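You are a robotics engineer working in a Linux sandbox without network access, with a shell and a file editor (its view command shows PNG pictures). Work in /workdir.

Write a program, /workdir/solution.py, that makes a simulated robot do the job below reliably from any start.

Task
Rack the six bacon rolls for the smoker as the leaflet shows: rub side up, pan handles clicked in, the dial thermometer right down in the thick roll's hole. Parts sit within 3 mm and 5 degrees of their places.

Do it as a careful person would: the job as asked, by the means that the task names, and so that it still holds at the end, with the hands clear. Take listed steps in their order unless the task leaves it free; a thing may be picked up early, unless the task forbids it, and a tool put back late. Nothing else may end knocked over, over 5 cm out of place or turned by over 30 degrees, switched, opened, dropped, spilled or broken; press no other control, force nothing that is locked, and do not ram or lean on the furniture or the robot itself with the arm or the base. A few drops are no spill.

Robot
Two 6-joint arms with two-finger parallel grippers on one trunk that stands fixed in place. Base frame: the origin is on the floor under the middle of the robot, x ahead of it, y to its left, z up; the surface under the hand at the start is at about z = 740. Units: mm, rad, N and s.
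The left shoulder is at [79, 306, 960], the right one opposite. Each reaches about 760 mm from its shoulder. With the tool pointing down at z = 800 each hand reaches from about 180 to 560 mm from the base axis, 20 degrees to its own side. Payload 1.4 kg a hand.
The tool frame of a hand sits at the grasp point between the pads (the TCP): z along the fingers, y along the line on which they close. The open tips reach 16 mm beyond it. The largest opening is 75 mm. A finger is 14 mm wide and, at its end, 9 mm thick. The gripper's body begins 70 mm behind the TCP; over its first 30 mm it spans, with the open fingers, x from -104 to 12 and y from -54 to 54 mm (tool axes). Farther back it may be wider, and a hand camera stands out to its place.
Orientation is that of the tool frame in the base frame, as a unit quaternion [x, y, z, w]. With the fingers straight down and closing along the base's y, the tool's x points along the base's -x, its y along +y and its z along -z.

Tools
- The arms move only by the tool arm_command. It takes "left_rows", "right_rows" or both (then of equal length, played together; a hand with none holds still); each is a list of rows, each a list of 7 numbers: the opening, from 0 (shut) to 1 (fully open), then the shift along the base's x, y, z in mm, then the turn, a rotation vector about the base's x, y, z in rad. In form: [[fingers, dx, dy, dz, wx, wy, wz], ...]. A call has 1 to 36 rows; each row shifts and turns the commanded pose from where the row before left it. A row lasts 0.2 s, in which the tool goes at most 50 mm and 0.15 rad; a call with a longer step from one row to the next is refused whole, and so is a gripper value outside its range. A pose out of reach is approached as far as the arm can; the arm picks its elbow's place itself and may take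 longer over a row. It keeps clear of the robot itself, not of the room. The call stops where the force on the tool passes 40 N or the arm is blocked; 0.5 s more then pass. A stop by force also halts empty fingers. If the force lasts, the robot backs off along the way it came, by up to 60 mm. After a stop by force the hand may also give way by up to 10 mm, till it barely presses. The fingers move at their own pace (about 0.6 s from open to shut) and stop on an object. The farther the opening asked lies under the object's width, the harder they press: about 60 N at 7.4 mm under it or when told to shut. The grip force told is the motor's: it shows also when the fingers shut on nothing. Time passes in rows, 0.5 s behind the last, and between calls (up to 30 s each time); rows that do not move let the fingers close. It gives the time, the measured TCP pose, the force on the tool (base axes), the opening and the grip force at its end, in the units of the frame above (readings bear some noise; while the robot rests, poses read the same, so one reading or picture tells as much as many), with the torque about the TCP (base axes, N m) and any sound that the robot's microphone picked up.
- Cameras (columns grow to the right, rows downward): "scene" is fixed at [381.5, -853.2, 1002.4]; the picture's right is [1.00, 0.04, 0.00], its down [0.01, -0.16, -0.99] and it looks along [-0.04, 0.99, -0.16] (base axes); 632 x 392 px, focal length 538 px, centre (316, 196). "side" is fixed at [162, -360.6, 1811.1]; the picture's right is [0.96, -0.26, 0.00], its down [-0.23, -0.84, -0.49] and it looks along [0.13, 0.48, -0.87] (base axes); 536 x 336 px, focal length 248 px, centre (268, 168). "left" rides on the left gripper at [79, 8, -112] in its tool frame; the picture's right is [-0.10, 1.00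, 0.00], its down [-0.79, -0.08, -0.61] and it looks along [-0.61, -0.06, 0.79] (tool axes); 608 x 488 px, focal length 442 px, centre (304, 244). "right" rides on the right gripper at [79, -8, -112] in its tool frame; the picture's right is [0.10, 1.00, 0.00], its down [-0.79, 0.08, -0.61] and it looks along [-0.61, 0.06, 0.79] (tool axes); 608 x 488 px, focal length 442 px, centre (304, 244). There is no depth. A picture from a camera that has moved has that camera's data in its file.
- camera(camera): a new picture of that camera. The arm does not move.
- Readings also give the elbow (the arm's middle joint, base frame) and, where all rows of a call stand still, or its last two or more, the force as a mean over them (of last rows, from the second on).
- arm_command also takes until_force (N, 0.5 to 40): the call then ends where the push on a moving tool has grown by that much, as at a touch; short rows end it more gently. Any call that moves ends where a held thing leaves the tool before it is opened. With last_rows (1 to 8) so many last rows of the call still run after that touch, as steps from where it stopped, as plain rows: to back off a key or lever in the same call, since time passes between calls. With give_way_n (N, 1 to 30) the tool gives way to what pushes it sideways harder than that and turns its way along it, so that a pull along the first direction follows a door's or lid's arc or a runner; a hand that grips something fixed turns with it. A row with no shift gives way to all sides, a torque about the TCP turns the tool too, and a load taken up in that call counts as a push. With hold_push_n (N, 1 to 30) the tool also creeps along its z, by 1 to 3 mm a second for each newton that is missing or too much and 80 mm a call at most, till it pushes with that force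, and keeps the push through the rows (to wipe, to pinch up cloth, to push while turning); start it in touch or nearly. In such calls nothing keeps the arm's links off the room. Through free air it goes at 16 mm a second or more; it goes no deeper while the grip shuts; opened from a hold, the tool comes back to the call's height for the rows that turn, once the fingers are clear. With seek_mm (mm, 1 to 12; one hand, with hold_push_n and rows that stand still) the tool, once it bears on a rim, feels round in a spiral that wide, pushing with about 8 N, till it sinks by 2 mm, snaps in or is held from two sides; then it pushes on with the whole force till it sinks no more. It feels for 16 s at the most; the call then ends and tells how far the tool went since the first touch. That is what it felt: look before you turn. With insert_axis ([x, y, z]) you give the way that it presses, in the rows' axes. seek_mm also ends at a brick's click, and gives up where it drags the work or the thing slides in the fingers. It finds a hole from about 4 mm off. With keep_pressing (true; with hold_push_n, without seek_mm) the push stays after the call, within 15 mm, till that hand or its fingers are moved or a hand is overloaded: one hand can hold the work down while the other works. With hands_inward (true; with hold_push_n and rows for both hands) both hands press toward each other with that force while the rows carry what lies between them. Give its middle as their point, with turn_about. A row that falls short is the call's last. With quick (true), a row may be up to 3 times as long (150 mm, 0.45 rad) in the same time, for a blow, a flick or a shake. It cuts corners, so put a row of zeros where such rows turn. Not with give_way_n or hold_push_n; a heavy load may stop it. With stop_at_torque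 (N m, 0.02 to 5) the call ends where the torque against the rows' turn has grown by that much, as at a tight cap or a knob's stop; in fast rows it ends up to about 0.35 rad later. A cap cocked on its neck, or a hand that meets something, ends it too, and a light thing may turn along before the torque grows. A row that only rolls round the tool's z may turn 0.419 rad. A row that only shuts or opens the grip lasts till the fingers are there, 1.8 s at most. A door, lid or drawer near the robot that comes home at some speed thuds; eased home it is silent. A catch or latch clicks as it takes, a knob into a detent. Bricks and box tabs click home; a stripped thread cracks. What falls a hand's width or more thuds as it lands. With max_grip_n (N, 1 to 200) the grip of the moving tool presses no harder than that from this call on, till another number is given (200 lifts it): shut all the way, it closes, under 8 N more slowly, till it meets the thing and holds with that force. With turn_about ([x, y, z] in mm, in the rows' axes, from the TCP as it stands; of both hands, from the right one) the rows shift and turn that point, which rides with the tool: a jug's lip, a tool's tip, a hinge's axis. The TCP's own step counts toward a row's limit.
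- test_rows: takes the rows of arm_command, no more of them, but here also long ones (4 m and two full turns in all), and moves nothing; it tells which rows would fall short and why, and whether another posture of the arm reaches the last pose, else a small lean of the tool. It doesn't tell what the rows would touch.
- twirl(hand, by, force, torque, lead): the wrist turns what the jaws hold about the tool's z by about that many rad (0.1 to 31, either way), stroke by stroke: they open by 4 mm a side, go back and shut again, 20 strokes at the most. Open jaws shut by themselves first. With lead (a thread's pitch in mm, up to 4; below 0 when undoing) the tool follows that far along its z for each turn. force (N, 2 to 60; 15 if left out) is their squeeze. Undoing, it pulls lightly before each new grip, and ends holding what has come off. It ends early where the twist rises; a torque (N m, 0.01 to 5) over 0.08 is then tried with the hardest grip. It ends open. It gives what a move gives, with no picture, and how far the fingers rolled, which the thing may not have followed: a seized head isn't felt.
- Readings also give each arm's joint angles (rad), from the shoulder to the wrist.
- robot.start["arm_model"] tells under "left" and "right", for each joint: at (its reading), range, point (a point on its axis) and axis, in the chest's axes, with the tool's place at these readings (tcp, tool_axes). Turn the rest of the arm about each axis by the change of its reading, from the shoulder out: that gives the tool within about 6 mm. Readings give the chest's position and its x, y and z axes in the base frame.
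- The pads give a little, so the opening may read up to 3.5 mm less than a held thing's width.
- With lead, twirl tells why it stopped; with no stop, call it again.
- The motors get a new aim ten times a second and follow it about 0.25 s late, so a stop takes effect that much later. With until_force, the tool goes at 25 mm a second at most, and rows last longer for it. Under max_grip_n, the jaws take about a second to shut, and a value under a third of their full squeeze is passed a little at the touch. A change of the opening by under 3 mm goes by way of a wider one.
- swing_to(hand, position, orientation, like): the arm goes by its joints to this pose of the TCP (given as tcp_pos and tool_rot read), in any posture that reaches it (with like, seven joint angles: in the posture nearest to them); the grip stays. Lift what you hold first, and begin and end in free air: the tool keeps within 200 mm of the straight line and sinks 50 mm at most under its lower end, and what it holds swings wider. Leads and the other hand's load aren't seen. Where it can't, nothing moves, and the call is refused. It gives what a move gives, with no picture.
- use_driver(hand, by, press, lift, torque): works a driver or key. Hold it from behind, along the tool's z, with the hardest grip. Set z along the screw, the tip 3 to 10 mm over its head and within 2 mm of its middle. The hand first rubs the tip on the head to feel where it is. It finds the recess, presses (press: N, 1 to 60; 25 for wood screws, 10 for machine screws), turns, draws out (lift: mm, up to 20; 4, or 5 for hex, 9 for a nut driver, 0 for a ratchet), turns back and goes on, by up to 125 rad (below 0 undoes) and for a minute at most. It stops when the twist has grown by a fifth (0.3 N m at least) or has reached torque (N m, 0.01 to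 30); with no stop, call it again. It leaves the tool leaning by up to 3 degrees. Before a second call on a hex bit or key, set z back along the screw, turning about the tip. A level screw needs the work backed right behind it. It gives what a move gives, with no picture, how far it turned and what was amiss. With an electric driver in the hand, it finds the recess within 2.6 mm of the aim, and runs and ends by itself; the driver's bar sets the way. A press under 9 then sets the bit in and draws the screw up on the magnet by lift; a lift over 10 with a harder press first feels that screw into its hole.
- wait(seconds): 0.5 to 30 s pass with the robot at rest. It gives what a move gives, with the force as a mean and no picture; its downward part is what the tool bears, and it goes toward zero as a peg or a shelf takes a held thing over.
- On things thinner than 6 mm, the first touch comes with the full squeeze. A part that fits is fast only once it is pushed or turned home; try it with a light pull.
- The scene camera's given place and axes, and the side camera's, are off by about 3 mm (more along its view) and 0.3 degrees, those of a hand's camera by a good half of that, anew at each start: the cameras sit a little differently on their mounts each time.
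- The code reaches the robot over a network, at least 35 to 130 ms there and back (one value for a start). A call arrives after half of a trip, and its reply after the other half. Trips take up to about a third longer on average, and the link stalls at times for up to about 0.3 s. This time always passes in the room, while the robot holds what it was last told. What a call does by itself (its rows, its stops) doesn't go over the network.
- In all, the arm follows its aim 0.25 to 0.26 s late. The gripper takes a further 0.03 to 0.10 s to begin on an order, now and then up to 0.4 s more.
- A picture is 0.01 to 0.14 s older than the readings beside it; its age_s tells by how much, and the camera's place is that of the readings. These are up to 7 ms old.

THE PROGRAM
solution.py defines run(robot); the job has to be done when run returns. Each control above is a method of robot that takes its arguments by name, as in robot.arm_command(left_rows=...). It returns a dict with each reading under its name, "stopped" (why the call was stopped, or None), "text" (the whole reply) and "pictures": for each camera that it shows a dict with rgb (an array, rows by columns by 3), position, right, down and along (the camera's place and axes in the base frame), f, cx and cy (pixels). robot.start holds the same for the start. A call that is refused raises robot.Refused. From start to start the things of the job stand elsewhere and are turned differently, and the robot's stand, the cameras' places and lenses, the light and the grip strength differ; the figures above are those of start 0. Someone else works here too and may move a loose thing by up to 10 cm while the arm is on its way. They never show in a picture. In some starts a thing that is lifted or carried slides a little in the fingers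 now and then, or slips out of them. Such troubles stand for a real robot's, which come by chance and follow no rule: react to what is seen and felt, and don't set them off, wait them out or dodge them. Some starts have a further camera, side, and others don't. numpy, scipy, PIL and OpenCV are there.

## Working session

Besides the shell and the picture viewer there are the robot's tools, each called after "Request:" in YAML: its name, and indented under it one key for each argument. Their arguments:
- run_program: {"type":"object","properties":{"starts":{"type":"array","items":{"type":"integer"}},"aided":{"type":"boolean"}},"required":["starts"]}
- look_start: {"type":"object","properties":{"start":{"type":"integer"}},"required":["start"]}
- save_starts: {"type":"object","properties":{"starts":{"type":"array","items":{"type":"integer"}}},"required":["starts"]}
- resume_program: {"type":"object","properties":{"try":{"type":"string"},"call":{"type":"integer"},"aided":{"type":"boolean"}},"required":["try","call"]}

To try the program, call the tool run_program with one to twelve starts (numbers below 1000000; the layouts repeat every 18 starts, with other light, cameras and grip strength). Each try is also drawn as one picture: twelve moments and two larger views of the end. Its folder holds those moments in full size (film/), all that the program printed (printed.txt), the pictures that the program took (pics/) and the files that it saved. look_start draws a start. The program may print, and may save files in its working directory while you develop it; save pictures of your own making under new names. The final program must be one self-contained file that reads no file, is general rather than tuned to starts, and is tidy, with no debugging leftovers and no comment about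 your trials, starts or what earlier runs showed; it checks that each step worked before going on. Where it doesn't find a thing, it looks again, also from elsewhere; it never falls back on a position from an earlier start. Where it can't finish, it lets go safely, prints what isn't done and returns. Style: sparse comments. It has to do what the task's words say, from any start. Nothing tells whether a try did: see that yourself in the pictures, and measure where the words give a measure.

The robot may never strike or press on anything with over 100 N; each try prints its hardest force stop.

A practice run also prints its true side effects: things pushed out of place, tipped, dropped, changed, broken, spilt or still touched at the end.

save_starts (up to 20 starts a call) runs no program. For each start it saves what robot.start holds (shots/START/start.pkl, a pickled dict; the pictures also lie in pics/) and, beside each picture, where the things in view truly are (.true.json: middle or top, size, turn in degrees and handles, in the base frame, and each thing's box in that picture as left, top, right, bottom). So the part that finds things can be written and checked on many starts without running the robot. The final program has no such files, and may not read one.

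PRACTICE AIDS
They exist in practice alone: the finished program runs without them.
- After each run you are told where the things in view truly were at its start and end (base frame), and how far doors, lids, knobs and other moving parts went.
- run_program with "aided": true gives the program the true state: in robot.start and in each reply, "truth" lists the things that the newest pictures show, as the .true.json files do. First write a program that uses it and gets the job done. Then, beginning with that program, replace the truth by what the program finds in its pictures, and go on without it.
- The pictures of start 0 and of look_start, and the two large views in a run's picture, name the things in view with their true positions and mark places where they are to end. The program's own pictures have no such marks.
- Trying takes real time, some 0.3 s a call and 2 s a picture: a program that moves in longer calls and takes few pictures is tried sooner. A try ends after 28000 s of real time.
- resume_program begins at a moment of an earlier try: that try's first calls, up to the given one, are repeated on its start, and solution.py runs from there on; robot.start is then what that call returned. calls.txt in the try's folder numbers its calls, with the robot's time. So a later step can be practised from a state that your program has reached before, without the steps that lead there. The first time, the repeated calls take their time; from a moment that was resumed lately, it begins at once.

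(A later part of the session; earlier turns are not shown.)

```bash
cd /workdir && cat src/d_world.py src/e_plan.py
```

```text
# ---------------------------------------------------------------- what is known

# An arm's errors: joint offsets, joint sag, base shift, a part that changes with posture, and
# the camera's seat.
ARM_ERROR = np.hstack([[.05] * 6, 1e-4, [.015] * 4, 1e-4, [20] * 3, [.6] * 3, [.0025] * 3,
                       [1.8] * 3, [.004] * 3])
POSTURE_ERROR = np.arange(15, 21)
ARM_STATE = {"left": np.arange(27), "right": 27 + np.arange(27)}
SLIP = spread(2, .4, 2, .01, .06, .01)          # in the tool frame
CLOSING = spread(.6, 1.5, .6, .04, .015, .04)
SMOKER = np.array([(200, 900, 700, 400, 230, 260, 0)])


@dataclass(eq=False)
class Thing:
    shape: Shape
    pose: np.ndarray            # in the base frame, or in the camera of the hand that holds it
    state: np.ndarray           # where its pose, and the bias of its matches, are in the filter
    bias_state: np.ndarray
    bias: np.ndarray = 0
    eye: np.ndarray = 0         # from where it was last seen, in its own frame
    holder: str = None
    width: float = 0            # of the fingers round it
    lost: bool = False
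    doubts: int = 0             # looks since it was found lying oddly, till another view agrees


def turned(M):
    """Carries a covariance from a frame's parent axes into the frame's own."""
    return adjoint(pose(M[:3, :3].T))


class World:
    """A Kalman filter over both arms' errors and all things' poses."""

    def __init__(self):
        self.error = {hand: np.zeros(27) for hand in SIDE}
        self.P = spread(ARM_ERROR, ARM_ERROR)
        self.joints, self.things, self.slopes = {}, [], {}
        self.fences = [(TRUNK, np.eye(4)), (SMOKER, np.eye(4))]
        self.edge = 100                             # of the table, at the robot's side
        self.sore = {hand: [] for hand in SIDE}     # tool poses at which something went wrong

    def all(self, *shapes):
        return [t for t in self.things if t.shape in shapes]

    def held(self, hand):
        return next((t for t in self.things if t.holder == hand), None)

    def fade(self, i, keep, sigma):
        self.P[i] *= keep
        self.P[:, i] *= keep
        self.P[i, i] += (1 - keep ** 2) * sigma ** 2

    def correct(self, step):
        for hand in SIDE:
            self.error[hand] += step[ARM_STATE[hand]]
        for thing in self.things:
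            thing.pose = thing.pose @ twist(step[thing.state])
            thing.bias = thing.bias + step[thing.bias_state]

    def measure(self, model):
        """Takes in a measurement; model() gives its miss, slopes and covariance."""
        total = np.zeros(len(self.P))
        for _ in range(2):
            miss, J, R = model()
            K = np.linalg.solve(J @ self.P @ J.T + R, J @ self.P).T
            step = K @ (miss + J @ total) - total
            total += step
            self.correct(step)
        self.P -= K @ J @ self.P
        self.P = (self.P + self.P.T) / 2

    def surprise(self, miss, J, R):
        return miss @ np.linalg.solve(J @ self.P @ J.T + R, miss)

    # the arms

    def moved(self, hand, q):
        if hand in self.joints:
            far, angle = gap(forward(hand, self.joints[hand]), forward(hand, q))
            keep = np.exp(-(far + 200 * angle) / 150)
            self.error[hand][POSTURE_ERROR] *= keep
            self.fade(ARM_STATE[hand][POSTURE_ERROR], keep, ARM_ERROR[POSTURE_ERROR])
        self.joints[hand] = q
        self.slopes.pop(hand, None)

    @staticmethod
    def levers(hand, q):
        heights = forward(hand, np.vstack([q, q + 1e-4 * np.eye(6)]))[:, 2, 3]
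        return (heights[1:] - heights[0]) * 1e4 / 300

    def tool(self, hand, q=None, e=None):
        q = self.joints[hand] if q is None else q
        e = self.error[hand] if e is None else e
        true = q + e[..., :6] + e[..., 6:12] * self.levers(hand, q if q.ndim == 1 else q[0])
        return pose(p=e[..., 12:15]) @ forward(hand, true) @ twist(e[..., 15:21])

    def camera(self, hand, e=None):
        e = self.error[hand] if e is None else e
        return self.tool(hand, e=e) @ twist(e[..., 21:]) @ CAMERA[hand]

    def camera_slopes(self, hand):
        if hand not in self.slopes:
            nudged = self.camera(hand, self.error[hand] + 1e-5 * np.eye(27))
            self.slopes[hand] = untwist(inv(self.camera(hand)) @ nudged).T * 1e5
        return self.slopes[hand]

    def sure_of(self, hand):
        """Whether pictures have told where this hand's camera points."""
        J, i = self.camera_slopes(hand)[3:], ARM_STATE[hand]
        return np.trace(J @ self.P[np.ix_(i, i)] @ J.T) < .07 ** 2

    def joints_for(self, hand, tool):
        """The readings at which the tool truly has this pose."""
        e = self.error[hand]
        true = backward(hand, pose(p=-e[12:15]) @ tool @ inv(twist(e[15:21])))
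        q = true - e[:6]
        if q.ndim == 1:
            q = q - e[6:12] * self.levers(hand, np.maximum(q, JOINT_LOW))
        q[..., 2] = np.minimum(q[..., 2], true[..., 2] + .12)
        return q

    # the things

    def where(self, thing):
        return self.camera(thing.holder) @ thing.pose if thing.holder else thing.pose

    def in_tool(self, thing):
        return inv(self.tool(thing.holder)) @ self.where(thing)

    def in_camera(self, thing, hand):
        """The thing's pose in a camera, and how that changes with the filter's state."""
        M = inv(self.camera(hand)) @ self.where(thing)
        J = np.zeros((6, len(self.P)))
        J[:, thing.state] = np.eye(6)
        J[:, ARM_STATE[hand]] -= adjoint(inv(M)) @ self.camera_slopes(hand)
        if thing.holder:
            J[:, ARM_STATE[thing.holder]] += (adjoint(inv(thing.pose))
                                              @ self.camera_slopes(thing.holder))
        return M, J

    def add(self, shape):
        self.things.append(Thing(shape, np.eye(4), *(len(self.P) + np.arange(12).reshape(2, 6))))
        self.P = np.pad(self.P, (0, 12))
        return self.things[-1]

    def reset(self, thing, M, covariance):
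        self.fade(thing.state, 0, 0)
        self.fade(thing.bias_state, 0, 1)
        thing.pose, thing.bias, thing.lost = M, np.zeros(6), False
        self.loosen(thing, covariance)

    def reframe(self, thing, M):
        """Puts a thing's frame at M in its present frame."""
        F = np.eye(len(self.P))
        F[np.ix_(thing.state, thing.state)] = adjoint(inv(M))
        thing.pose, self.P = thing.pose @ M, F @ self.P @ F.T

    def loosen(self, thing, covariance):
        self.P[np.ix_(thing.state, thing.state)] += covariance

    def slack(self, thing, size):
        """Covariance for having slipped in the fingers, or having been pushed."""
        if thing.holder:
            A = adjoint(inv(self.in_tool(thing)))
            return A @ SLIP @ A.T * size ** 2
        if thing.shape.grasps is None:
            return spread(2, 2, .01, 1e-4, 1e-4, .015) * size ** 2
        return spread(2, 2, 1, .04, .02, .03) * size ** 2

    def hand_over(self, thing, hand):
        """From now on the thing rides with this hand, or with None stays where it is."""
        arm, F = hand or thing.holder, np.eye(len(self.P))
        M = inv(self.camera(arm)) @ self.where(thing)
        F[np.ix_(thing.state, ARM_STATE[arm])] = ((-1 if hand else 1) * adjoint(inv(M))
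                                                  @ self.camera_slopes(arm))
        self.P = F @ self.P @ F.T
        thing.pose, thing.holder = M if hand else self.where(thing), hand

    def compare(self, thing, hand, found):
        """A match's miss, slopes and noise. Most of its error lasts while the view does."""
        M, J = self.in_camera(thing, hand)
        size = np.repeat([1, 50], 3)
        values, axes = np.linalg.eigh(found.covariance * np.outer(size, size))
        J[:, thing.bias_state] = L = axes * np.sqrt(2 * values) @ axes.T / size[:, None]
        return untwist(inv(M) @ found.pose) - L @ thing.bias, J, found.covariance / 2

    def update(self, thing, hand, found):
        self.measure(lambda: self.compare(thing, hand, found))

    def new_view(self, thing, M):
        eye = inv(M)[:3, 3]
        keep = np.exp(-2 * norm(eye - thing.eye) / norm(eye))
        thing.eye, thing.bias = eye, keep * thing.bias
        self.fade(thing.bias_state, keep, 1)

    def rests(self, thing, anchor, height):
        """Takes in that a thing rests at this height in the anchor's frame, if that can be so."""
        def model():
            hand = thing.holder or "left"
            (A, JA), (B, JB) = self.in_camera(anchor, hand), self.in_camera(thing, hand)
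            M = inv(A) @ B
            J = M[2, :3] @ (JB - adjoint(inv(M)) @ JA)[:3]
            return np.array([height - M[2, 3]]), J[None], spread(.4)

        if self.surprise(*model()) < 12:
            self.measure(model)

    # pictures

    def blockers(self, hand, *skip):
        frames, halves = [np.zeros((0, 4, 4))], [np.zeros((0, 3))]
        for thing in self.things:
            if thing.shape.solid and not thing.lost and thing not in skip:
                frames.append(inv(self.where(thing) @ pose(p=thing.shape.boxes[:, :3])))
                halves.append(thing.shape.boxes[:, 3:6])
        return np.vstack(frames) @ self.camera(hand), np.vstack(halves)

    def track(self, picture):
        """Matches the known things. Gives for each one in sight whether it was there."""
        hand, seen, gone = picture.hand, {}, []
        for thing in self.things:
            M, J = self.in_camera(thing, hand)
            if thing.lost or not picture.shows(apply(M, thing.shape.hull)).any():
                continue
            self.loosen(thing, self.slack(thing, .03))
            self.new_view(thing, M)
            S, blockers = J @ self.P @ J.T + spread([.4] * 3, [.004] * 3), self.blockers(hand, thing)
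            for size in (0, 1, 3):
                slack = self.slack(thing, size)
                least = .3 if size else thing.shape.glimpse
                found = match(picture, thing.shape, M, S + slack, blockers, least)
                if found is None:
                    break
                before = self.P.copy()
                self.loosen(thing, slack)
                seen[thing] = bool(found.quality > thing.shape.good
                                   and self.surprise(*self.compare(thing, hand, found)) < 20)
                if seen[thing]:
                    self.update(thing, hand, found)
                    thing.doubts = 0
                    break
                self.P = before
                if found.share < .5:
                    del seen[thing]
                elif size == 3 and found.quality < .6 * thing.shape.good and not thing.holder:
                    gone.append(thing)
        for thing in gone:
            thing.lost = thing.shape not in BOARDS and any(seen.values())
        return seen

    def discover(self, picture, shapes, seen):
        """Searches a picture for things of these shapes, besides those seen in it."""
        hand, shape, sure = picture.hand, shapes[0], self.sure_of(picture.hand)

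        def known():
            return [t for t in self.all(*shapes) if seen.get(t, sure and not t.lost)]

        def missing():
            return sum(s.count for s in shapes) - len(known())

        for k, rest in enumerate(shape.rests):
            if not missing():
                return
            hits = scan(picture, self.camera(hand), rest,
                        [self.where(t)[:3, 3] for t in known()], self.edge, missing() + 5)
            hits = [hit for hit in self.hints(shape) + hits
                    if self.clearance((hit[:3, 3] + (0, 0, TABLE + 30))[None, None], *self.things) > 0]
            for hit in hits[:missing() + 2 + len(self.hints(shape))]:
                best = missing() and self.examine(picture, shapes, k, hit)
                if best and not any(seen.get(t) and self.overlap(t, best[1])
                                    for t in self.all(*shapes)):
                    thing = self.adopt(hand, seen, *best)
                    if thing:
                        seen[thing] = True
                        thing.doubts = max(thing.doubts, int(k > 0 or best[1][2, 2] < .9))

    def hints(self, shape):
        """Where a board would be if the things that stand upright were in its blocks."""
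        if shape is RACK_BOARD:
            spots = [chain(t.pose, QUARTERS[1::2], pose(p=-HANDLE_BLOCKS)) for t in self.all(HANDLE)]
        elif shape is MEAT_BOARD:
            spots = [chain(pose(p=t.pose[:3, 3]), QUARTERS, shift(*-BLOCK))
                     for t in self.all(THERMOMETER)]
        else:
            return []
        return [shift(*M[:2, 3]) @ rz(np.arctan2(M[1, 0], M[0, 0]))
                for group in spots[:1] for M in group]

    def overlap(self, thing, M):
        return norm(self.where(thing)[:3, 3] - M[:3, 3]) < 30

    def examine(self, picture, shapes, k, spot):
        """The best match among the shapes and their variants at a spot on the table."""
        hand, best = picture.hand, None
        arm = self.P[np.ix_(ARM_STATE[hand], ARM_STATE[hand])]
        near = [t for t in self.all(*shapes) if self.overlap(t, spot @ shapes[0].rests[k].pose)]
        blockers = self.blockers(hand, *near)
        for n, variant in enumerate(shapes[0].rests[k].variants):
            for shape in shapes:
                rest, sigma = shape.rests[k].pose, shape.rests[k].sigma
                M = spot @ rest @ variant
                A = turned(rest @ variant)
                guess = inv(self.camera(hand)) @ M
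                J = adjoint(inv(guess)) @ self.camera_slopes(hand)
                S = J @ arm @ J.T
                # The search has already told where in the picture it is.
                across = np.c_[guess[:2, :3], np.zeros((2, 3))] @ S
                S -= across.T @ np.linalg.solve(across[:, :3] @ guess[:2, :3].T + np.eye(2), across)
                least = .42 if shape.grasps is None else .6
                found = match(picture, shape, guess, S + A @ spread(sigma) @ A.T, blockers,
                              least - .1)
                if (found and found.share > least and found.quality > shape.good + .07
                        and (best is None or found.quality > best[3].quality)):
                    free = spread(np.add(sigma, (40, 40, 0, 0, 0, .4)))
                    best = shape, M, A @ free @ A.T, found
            if n % 2 and best and best[3].quality > best[0].good + .18:
                break
        return best

    def adopt(self, hand, seen, shape, M, covariance, found):
        others = sorted((t for t in self.all(shape) if not seen.get(t) and not t.holder),
                        key=lambda t: norm(t.pose[:3, 3] - M[:3, 3]))
        for thing, twin in itertools.product(others, HEADINGS[:1 + shape.two_way]):
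            A = adjoint(twin)
            alike = Match(found.pose @ twin, A @ found.covariance @ A.T, found.quality, found.share)
            if not thing.lost and self.surprise(*self.compare(thing, hand, alike)) < 40:
                self.update(thing, hand, alike)
                return thing
        thing = next((t for t in others if t.lost or self.overlap(t, M)), None)
        if thing is None and len(self.all(shape)) < shape.count:
            thing = self.add(shape)
        if thing:
            self.reset(thing, M, covariance)
            self.update(thing, hand, found)
        return thing

    # room

    def clearance(self, points, *skip):
        """For each set of points, how far it keeps from everything (up to 30 mm)."""
        least = np.minimum(points[..., 2].min(-1) - TABLE, 30)
        bodies = [(t.shape.boxes, t.pose) for t in self.things
                  if not (t.holder or t.lost or t in skip)]
        which = np.repeat(np.arange(len(points)), points.shape[1])
        points = points.reshape(-1, 3)
        for boxes, M in bodies + self.fences:
            local = apply(inv(M), points)
            near = np.all((local > (boxes[:, :3] - boxes[:, 3:6]).min(0) - 30)
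                          & (local < (boxes[:, :3] + boxes[:, 3:6]).max(0) + 30), 1)
            np.minimum.at(least, which[near], box_distance(local[near], boxes))
        return least


# ---------------------------------------------------------------- planning

STEP_COST = 12
RUN_UP = 70                     # mm that the hand comes in and goes off along its fingers


@dataclass(eq=False)
class Place:
    anchor: Thing
    offset: np.ndarray
    final: bool = False
    cost: float = 0
    deeper: float = 0           # than the thing's usual depth

    def pose(self, height=0):
        return self.anchor.pose @ shift(z=height) @ self.offset

    def feet(self, shape):
        heights = shape.hull @ self.offset[2, :3]
        return shape.hull[heights < heights.min() + 3]


def free_places(world, thing, board, stances=np.eye(4), drop=0, cost=0):
    """Places at the roomiest spots on a board."""
    shape = thing.shape
    points = shape.hull if shape.skin is None else shape.skin[::7, :3]
    spots = grid(np.arange(-105, 106, 15), np.arange(-60, 61, 15), [12])
    reach = np.ptp(shape.hull, axis=0).max() / 2
    rings = np.vstack([circle((0, 0, 30), r, 16)[:, :3] for r in np.arange(10, reach + 30, 15)])
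    around = apply(board.pose, (spots[:, None] + rings).reshape(-1, 1, 3))
    room = world.clearance(around, thing).reshape(len(spots), -1).mean(1) - norm(spots) / 300
    offsets = []
    for _ in range(3):
        spot = spots[room.argmax()]
        room[norm(spots - spot) < 70] = -np.inf
        for M in chain(rz(degrees(0, 315, 45)), stances):
            offsets.append(shift(*spot[:2], 10 + drop - (points @ M[2, :3]).min()) @ M)
    clear = world.clearance(apply(board.pose @ shift(z=12) @ offsets, points), thing)
    return [Place(board, M, cost=cost) for M, c in zip(offsets, clear) if c > 8]


def lift(shape):
    return 80 if shape is THERMOMETER else shape.depth + 18


def open_for(width, room):
    return np.minimum(width + room, FULL_OPENING)


def grasp_costs(world, thing, hand, at, grasps, widths, leeway):
    """How awkward each grasp is, with the thing at each pose; inf where it cannot be done."""
    tools = (at[:, None] @ grasps).reshape(-1, 4, 4)
    openings = np.tile(open_for(widths, 8), len(at))
    shut = hand_points(hand, 0)
    slide, outer = hand_points(hand, 1) - shut, ConvexHull(shut).vertices
    shut, slide = np.vstack([shut, shut[outer] - (0, 0, RUN_UP)]), np.vstack([slide, slide[outer]])
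    down, lean = -tools[:, 2, 2], abs(tools[:, 2, 1])
    fair = down > -.1 if thing.shape.plugs else (down > .3 - .1 * leeway) & (lean < .72 + .1 * leeway)
    lowest = (tools[:, 2, :3] @ shut[outer].T).min(1) + tools[:, 2, 3]
    i = np.flatnonzero(fair & (lowest > TABLE - 4))
    free, costs = np.ones(len(i)), np.full(len(tools), np.inf)
    for up, back in ((lift(thing.shape), 0), (0, RUN_UP), (0, 0)):
        q = world.joints_for(hand, shift(z=up) @ tools[i] @ shift(z=-back))
        free = np.minimum(free, joint_room(q))
        ok = free > -.05 * min(leeway, 1)
        ok[ok] = allowed(hand, q[ok])
        i, free = i[ok], free[ok]
    for part in np.array_split(np.arange(len(i)), 1 + len(i) // 2000):
        k = i[part]
        clear = world.clearance(apply(tools[k], shut + slide * openings[k, None, None]), thing)
        costs[k] = (np.where(clear > .5 - 3.5 * leeway, 0, np.inf) + 3 * np.maximum(-clear, 0)
                    + (np.arccos(down[k].clip(-1, 1)) / .5) ** 2 + (lean[k] / .2) ** 2
                    + 5 * ramp(-free[part], -.25, 0) ** 2 + 4 * ramp(-clear, -8, 0) ** 2)
    for sore in world.sore[hand]:
        far = norm(tools[i, :3, 3] - sore[:3, 3])
        turned_by = norm((tools[i] - sore)[:, :3, :3].reshape(-1, 9))
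        costs[i] += 6 * np.exp(-(far / 30) ** 2 - (turned_by / .45) ** 2)
    return costs.reshape(len(at), len(grasps))


class Plan:
    """The cheapest way to bring a thing to a goal, setting it down at stops if need be."""

    def __init__(self, world, thing, goals, stops=(), leeway=0):
        self.world, self.thing, self.places, self.leeway = world, thing, [*goals, *stops], leeway
        self.at = np.reshape([p.pose() for p in self.places], (-1, 4, 4))
        self.to_go = np.array([p.cost for p in goals] + [np.inf] * len(stops))
        if stops:
            costs = self.costs(self.at)
            for _ in range(3):
                onward = (costs + self.to_go[:, None]).min(0)
                self.to_go = np.minimum(self.to_go, STEP_COST + (costs + onward).min(1))

    def costs(self, at, which=slice(None)):
        """For each pose, the costs of the left hand's grasps and then of the right hand's."""
        shape = self.thing.shape
        return np.hstack([shape.dislike[which] / 2
                          + grasp_costs(self.world, self.thing, hand, at, shape.grasps[which],
                                        shape.widths[which], self.leeway) for hand in SIDE])

    def pick(self):
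        """Cost, hand, grasp and width for taking the thing where it lies."""
        shape = self.thing.shape
        here = self.costs(self.thing.pose[None]).reshape(2, -1)
        which, useful = np.flatnonzero(here.min(0) < np.inf), self.to_go < np.inf
        if not len(which):
            return np.inf, None
        onward = self.costs(self.at[useful], which) + self.to_go[useful, None]
        costs = here[:, which].ravel() + onward.min(0, initial=np.inf)
        hand, k = divmod(costs.argmin(), len(which))
        return costs.min(), list(SIDE)[hand], shape.grasps[which[k]], shape.widths[which[k]]

    def put(self):
        """Cost and place for setting the thing down as it sits in the hand."""
        grasp = inv(self.world.in_tool(self.thing))[None]
        costs = grasp_costs(self.world, self.thing, self.thing.holder, self.at, grasp,
                            np.array([self.thing.width + 2]), self.leeway + 1)[:, 0] + self.to_go
        return min(zip(costs, self.places), key=lambda pair: pair[0], default=(np.inf, None))


def joint_path(start, end, rise):
    """From one posture to another, with the wrist raised on the way."""
    t = np.linspace(0, 1, 61)[:, None]
    edge = .22 * (rise > 0)
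    along = ramp(t, edge / 2, 1 - edge / 2)
    q = start + (end - start) * along
    reach = 20 + 264 * np.sin(q[:, 1:2]) + 252 * np.sin(q[:, 1:2] + q[:, 2:3] - .24)
    bump = np.sin(np.pi / 2 * ramp(np.minimum(t, 1 - t), 0, .22))
    q = q + bump * rise / np.maximum(reach, 200) * np.array([0, -1, 0, 1, 0, 0])
    return np.clip(q, np.minimum(JOINT_LOW, np.minimum(start, end)), JOINT_HIGH)


def vantages(hand, target, distances):
    """Tool poses from which the hand's camera sees the target clear of the fingers."""
    tools = chain(rz(degrees(-180, 160, 20)), ry(-degrees(0, 40, 10)), DOWN)
    cameras = tools @ CAMERA[hand]
    ray = cameras[:, :3, :3] @ unit(np.array([0, -.24, 1]))
    return np.vstack([pose(p=target - d * ray - cameras[:, :3, 3]) @ tools for d in distances])
```

```bash
cd /workdir && cat src/f_hands.py
```

```text
# ---------------------------------------------------------------- moving and looking

class Mishap(Exception):
    """A step went wrong and is to be tried anew."""


PARKED = {hand: shift(260, 430 * s, 1000) @ rz(.6 * s) @ DOWN for hand, s in SIDE.items()}


def camera_pose(data):
    u, _, v = np.linalg.svd(np.c_[data["right"], data["down"], data["along"]])
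    return pose(u @ v, data["position"])


class Hands:
    def __init__(self, robot):
        self.robot, self.world = robot, World()
        self.fingers = {hand: 1.0 for hand in SIDE}
        self.parked, self.sounds, self.last_goal = set(), [], None
        self.take(robot.start)
        # Where each tool would read if its joints did not stick.
        self.aim = {hand: self.reading(hand) for hand in SIDE}
        self.mount = {hand: inv(self.reading(hand)) @ camera_pose(robot.start["pictures"][hand])
                      for hand in SIDE}

    def take(self, reply):
        self.reply = reply
        self.sounds += re.findall("snap|pop", str(reply.get("heard")))
        for hand in SIDE:
            self.world.moved(hand, backward(hand, self.reading(hand)))

    def reading(self, hand):
        return pose(Rotation.from_quat(self.reply[hand + "_tool_rot"]).as_matrix(),
                    self.reply[hand + "_tcp_pos"])

    def width(self, hand):
        return self.reply[hand + "_gripper_width"]

    def command(self, hand, steps, **options):
        """Plays rows of shifts and turns. Gives why they stopped, if they did."""
        self.parked.discard(hand)
        for first in range(0, len(steps), 36):
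            rows = [[self.fingers[hand], *map(float, step)] for step in steps[first:first + 36]]
            try:
                self.take(self.robot.arm_command(**{hand + "_rows": rows}, **options))
            except self.robot.Refused as refusal:
                self.aim[hand] = self.reading(hand)
                raise Mishap(str(refusal)) from None
            stopped, thing = self.reply["stopped"], self.world.held(hand)
            if stopped:
                self.aim[hand] = self.reading(hand)
            if thing and ("left the tool" in str(stopped) or self.width(hand) < thing.width / 2):
                self.world.hand_over(thing, None)
                self.aim[hand], thing.lost = self.reading(hand), True
                raise Mishap(f"the {thing.shape.name} slipped out")
            if stopped:
                return stopped
        return None

    def follow(self, hand, path, pace, touching=False, **options):
        """Goes through poses as the arm reads them, gently at both ends."""
        path = np.concatenate([self.aim[hand][None], path])
        far, angle = gap(path[:-1], path[1:])
        length = np.r_[0, np.cumsum(np.maximum(far / pace, angle / min(.11, pace / 250)) + 1e-6)]
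        count = int(length[-1] + 1 + (length[-1] > 2))
        weights = np.minimum(1, np.minimum(np.arange(count), np.arange(count)[::-1]) / 2 + .5)
        marks = np.r_[0, np.cumsum(weights)] / weights.sum() * length[-1]
        i = np.searchsorted(length, marks).clip(1, len(path) - 1)
        part = (marks - length[i - 1]) / (length[i] - length[i - 1])
        poses = path[i - 1] @ twist(untwist(inv(path[i - 1]) @ path[i]) * part[:, None])
        turns = poses[1:, :3, :3] @ poses[:-1, :3, :3].swapaxes(1, 2)
        steps = np.c_[np.diff(poses[:, :3, 3], axis=0), Rotation.from_matrix(turns).as_rotvec()]
        self.aim[hand] = path[-1]
        stopped = self.command(hand, np.vstack([steps, np.zeros(6)]), **options)
        if not touching:
            short = untwist(inv(self.reading(hand)) @ self.aim[hand])
            self.aim[hand] = self.reading(hand) @ twist(short * min(.5, 1 / (norm(short) + .01)))
        return stopped

    def move(self, hand, tool, pace=12, **options):
        """Goes straight to a true pose of the tool."""
        q = self.world.joints_for(hand, tool)
        if joint_room(q) < -.06:
            raise Mishap("out of reach")
        return self.follow(hand, forward(hand, q)[None], pace, **options)

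    def settle(self, hand, tool, tolerance, points=np.zeros((1, 3))):
        """Repeats a move till these points of the tool are there; their height matters less."""
        misses = []
        for _ in range(7):
            now = self.world.tool(hand)
            miss = (apply(now, points) - apply(tool, points)) * (1, 1, min(tolerance / 2, 1))
            misses.append(norm(miss).max())
            if misses[-1] < tolerance and gap(now, tool)[1] < .02:
                return
            pressed = len(misses) > 1 and norm(np.array(self.reply[hand + "_ft_force"])) > 16
            if pressed or len(misses) > 3 and min(misses[-3:]) > tolerance + 3:
                raise Mishap("the hand does not get there")
            if self.move(hand, tool, 8):
                raise Mishap("the hand met something")

    def set_fingers(self, hand, opening, **options):
        self.fingers[hand] = float(np.clip(opening / FULL_OPENING, 0, 1))
        self.command(hand, np.zeros((1, 6)), **options)

    def body(self, hand):
        """Points on the gripper and on what it holds, in the tool frame."""
        points, thing = hand_points(hand, self.width(hand)), self.world.held(hand)
        if thing:
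            points = np.vstack([points, apply(self.world.in_tool(thing), thing.shape.hull)])
        return points

    def travel(self, hand, tool):
        """Goes over everything in the way to a true pose, with the other arm out of the way."""
        world = self.world
        for other in SIDE.keys() - self.parked - {hand}:
            self.park(other)
        self.swing(hand, world.joints_for(hand, tool))

    def swing(self, hand, end):
        world, body, best = self.world, self.body(hand), None
        for rise in (0, 30, 60, 100, 150, 200):
            q = joint_path(world.joints[hand], end, rise)
            tools = world.tool(hand, q)
            clear = world.clearance(apply(tools, body))
            gone = norm(tools[:, None, :3, 3] - tools[[0, -1], :3, 3])
            spare = (clear - np.minimum((clear[[0, -1]] - 1 + gone / 6).min(1), 24)).min()
            if best is None or spare > best[0]:
                best = spare, q
            if spare >= 0:
                break
        if self.follow(hand, forward(hand, best[1][1:]), 26 if world.held(hand) else 38):
            raise Mishap("the arm met something")

    def park(self, hand):
        self.swing(hand, backward(hand, PARKED[hand]))
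        self.parked.add(hand)

    def see(self, hand, *wanted):
        """Takes a picture, follows up the known things, and searches it for the wanted shapes."""
        data = self.robot.camera(camera=hand)["pictures"][hand]
        self.world.moved(hand, backward(hand, camera_pose(data) @ inv(self.mount[hand])))
        picture = Picture(data, hand, self.width(hand))
        seen = self.world.track(picture) if self.world.sure_of(hand) else {}
        for shapes in wanted:
            self.world.discover(picture, shapes, seen)
        return seen

    def look(self, hands, target, points, weights, distances, before):
        """Goes where a camera sees the most of the weighted points, from a new side if it can."""
        world, best = self.world, None
        for hand in hands:
            lens = Lens(self.robot.start["pictures"][hand], hand, self.width(hand))
            tools = vantages(hand, target, distances)
            q = world.joints_for(hand, tools)
            ok = (joint_room(q) > .05) & allowed(hand, q)
            if ok.any():
                body = apply(tools[ok], self.body(hand))
                ok[ok] = (world.clearance(body) > 29) & (body[..., 2].min(1) > TABLE + 125)
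            if not ok.any():
                continue
            tools, q = tools[ok], q[ok]
            X = apply(inv(tools @ CAMERA[hand]), points)
            steep = ((tools @ CAMERA[hand])[:, 2:3, 3] - points[:, 2]) / norm(X)
            shown = lens.shows(X, 12) * ramp(-X[..., 2], -750, -400) * ramp(steep, .35, .8)
            score = shown @ weights / weights.sum() * (1 - .04 * norm(q - world.joints[hand]))
            score *= (300 / norm(X).mean(1)) ** .3
            for old in before:
                far, angle = gap(old, tools)
                score *= 1 - .8 * np.exp(-(far / 150) ** 2 - (angle / .7) ** 2)
            k = score.argmax()
            if best is None or score[k] > best[0]:
                best = score[k], hand, tools[k], shown[k]
        if best is None:
            return None, np.zeros(len(points))
        _, hand, tool, shown = best
        self.travel(hand, tool)
        before.append(tool)
        return hand, shown

    def look_at(self, thing, before, *wanted, hands=None):
        M = self.world.where(thing)
        points = apply(M, thing.shape.hull)
        size = np.ptp(thing.shape.hull, axis=0).max()
        for hand in hands or sorted(SIDE, key=lambda h: (h in self.parked, -SIDE[h] * M[1, 3])):
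            if self.look([hand], points.mean(0), points, np.ones(len(points)),
                         np.array([160, 210, 260]) + .6 * size, before)[0]:
                return self.see(hand, *wanted).get(thing)
        return None

    def search(self, near, *wanted):
        """Looks over the table from a spot outward till all things of these shapes are known."""
        def missing():
            return [s for shapes in wanted for s in shapes
                    if sum(not t.lost for t in self.world.all(s)) < s.count]

        world, before = self.world, []
        cells = grid(np.arange(world.edge + 45, 730, 30), np.arange(-660, 680, 30), [TABLE + 25])
        weights = .02 + 1 / (1 + (norm(cells[:, :2] - near[:2]) / 170) ** 4)
        for _ in range(36):
            if thing := next((t for t in world.things if t.doubts), None):
                thing.doubts += 1
                self.look_at(thing, before, kin(thing.shape))
                if thing.lost or thing.doubts > 3:
                    thing.lost, thing.doubts = True, 0
                continue
            if not missing():
                return
            crowd = np.exp(-(norm(cells[:, None] - cells) / 110) ** 2) @ weights
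            target = cells[crowd.argmax()]
            hands = [h for h in SIDE if SIDE[h] * target[1] > -150 and world.sure_of(h)]
            hand, shown = self.look(hands or list(SIDE), target, cells, weights, (330, 420), before)
            weights *= 1 - np.maximum(.85 * shown ** .5, .5 * (norm(cells - target) < 100))
            if hand:
                self.see(hand, *[shapes for shapes in wanted if set(shapes) & set(missing())])
        if needed := [s.name for s in missing() if s not in BOARDS]:
            raise Stuck("not found: " + ", ".join(needed))
```

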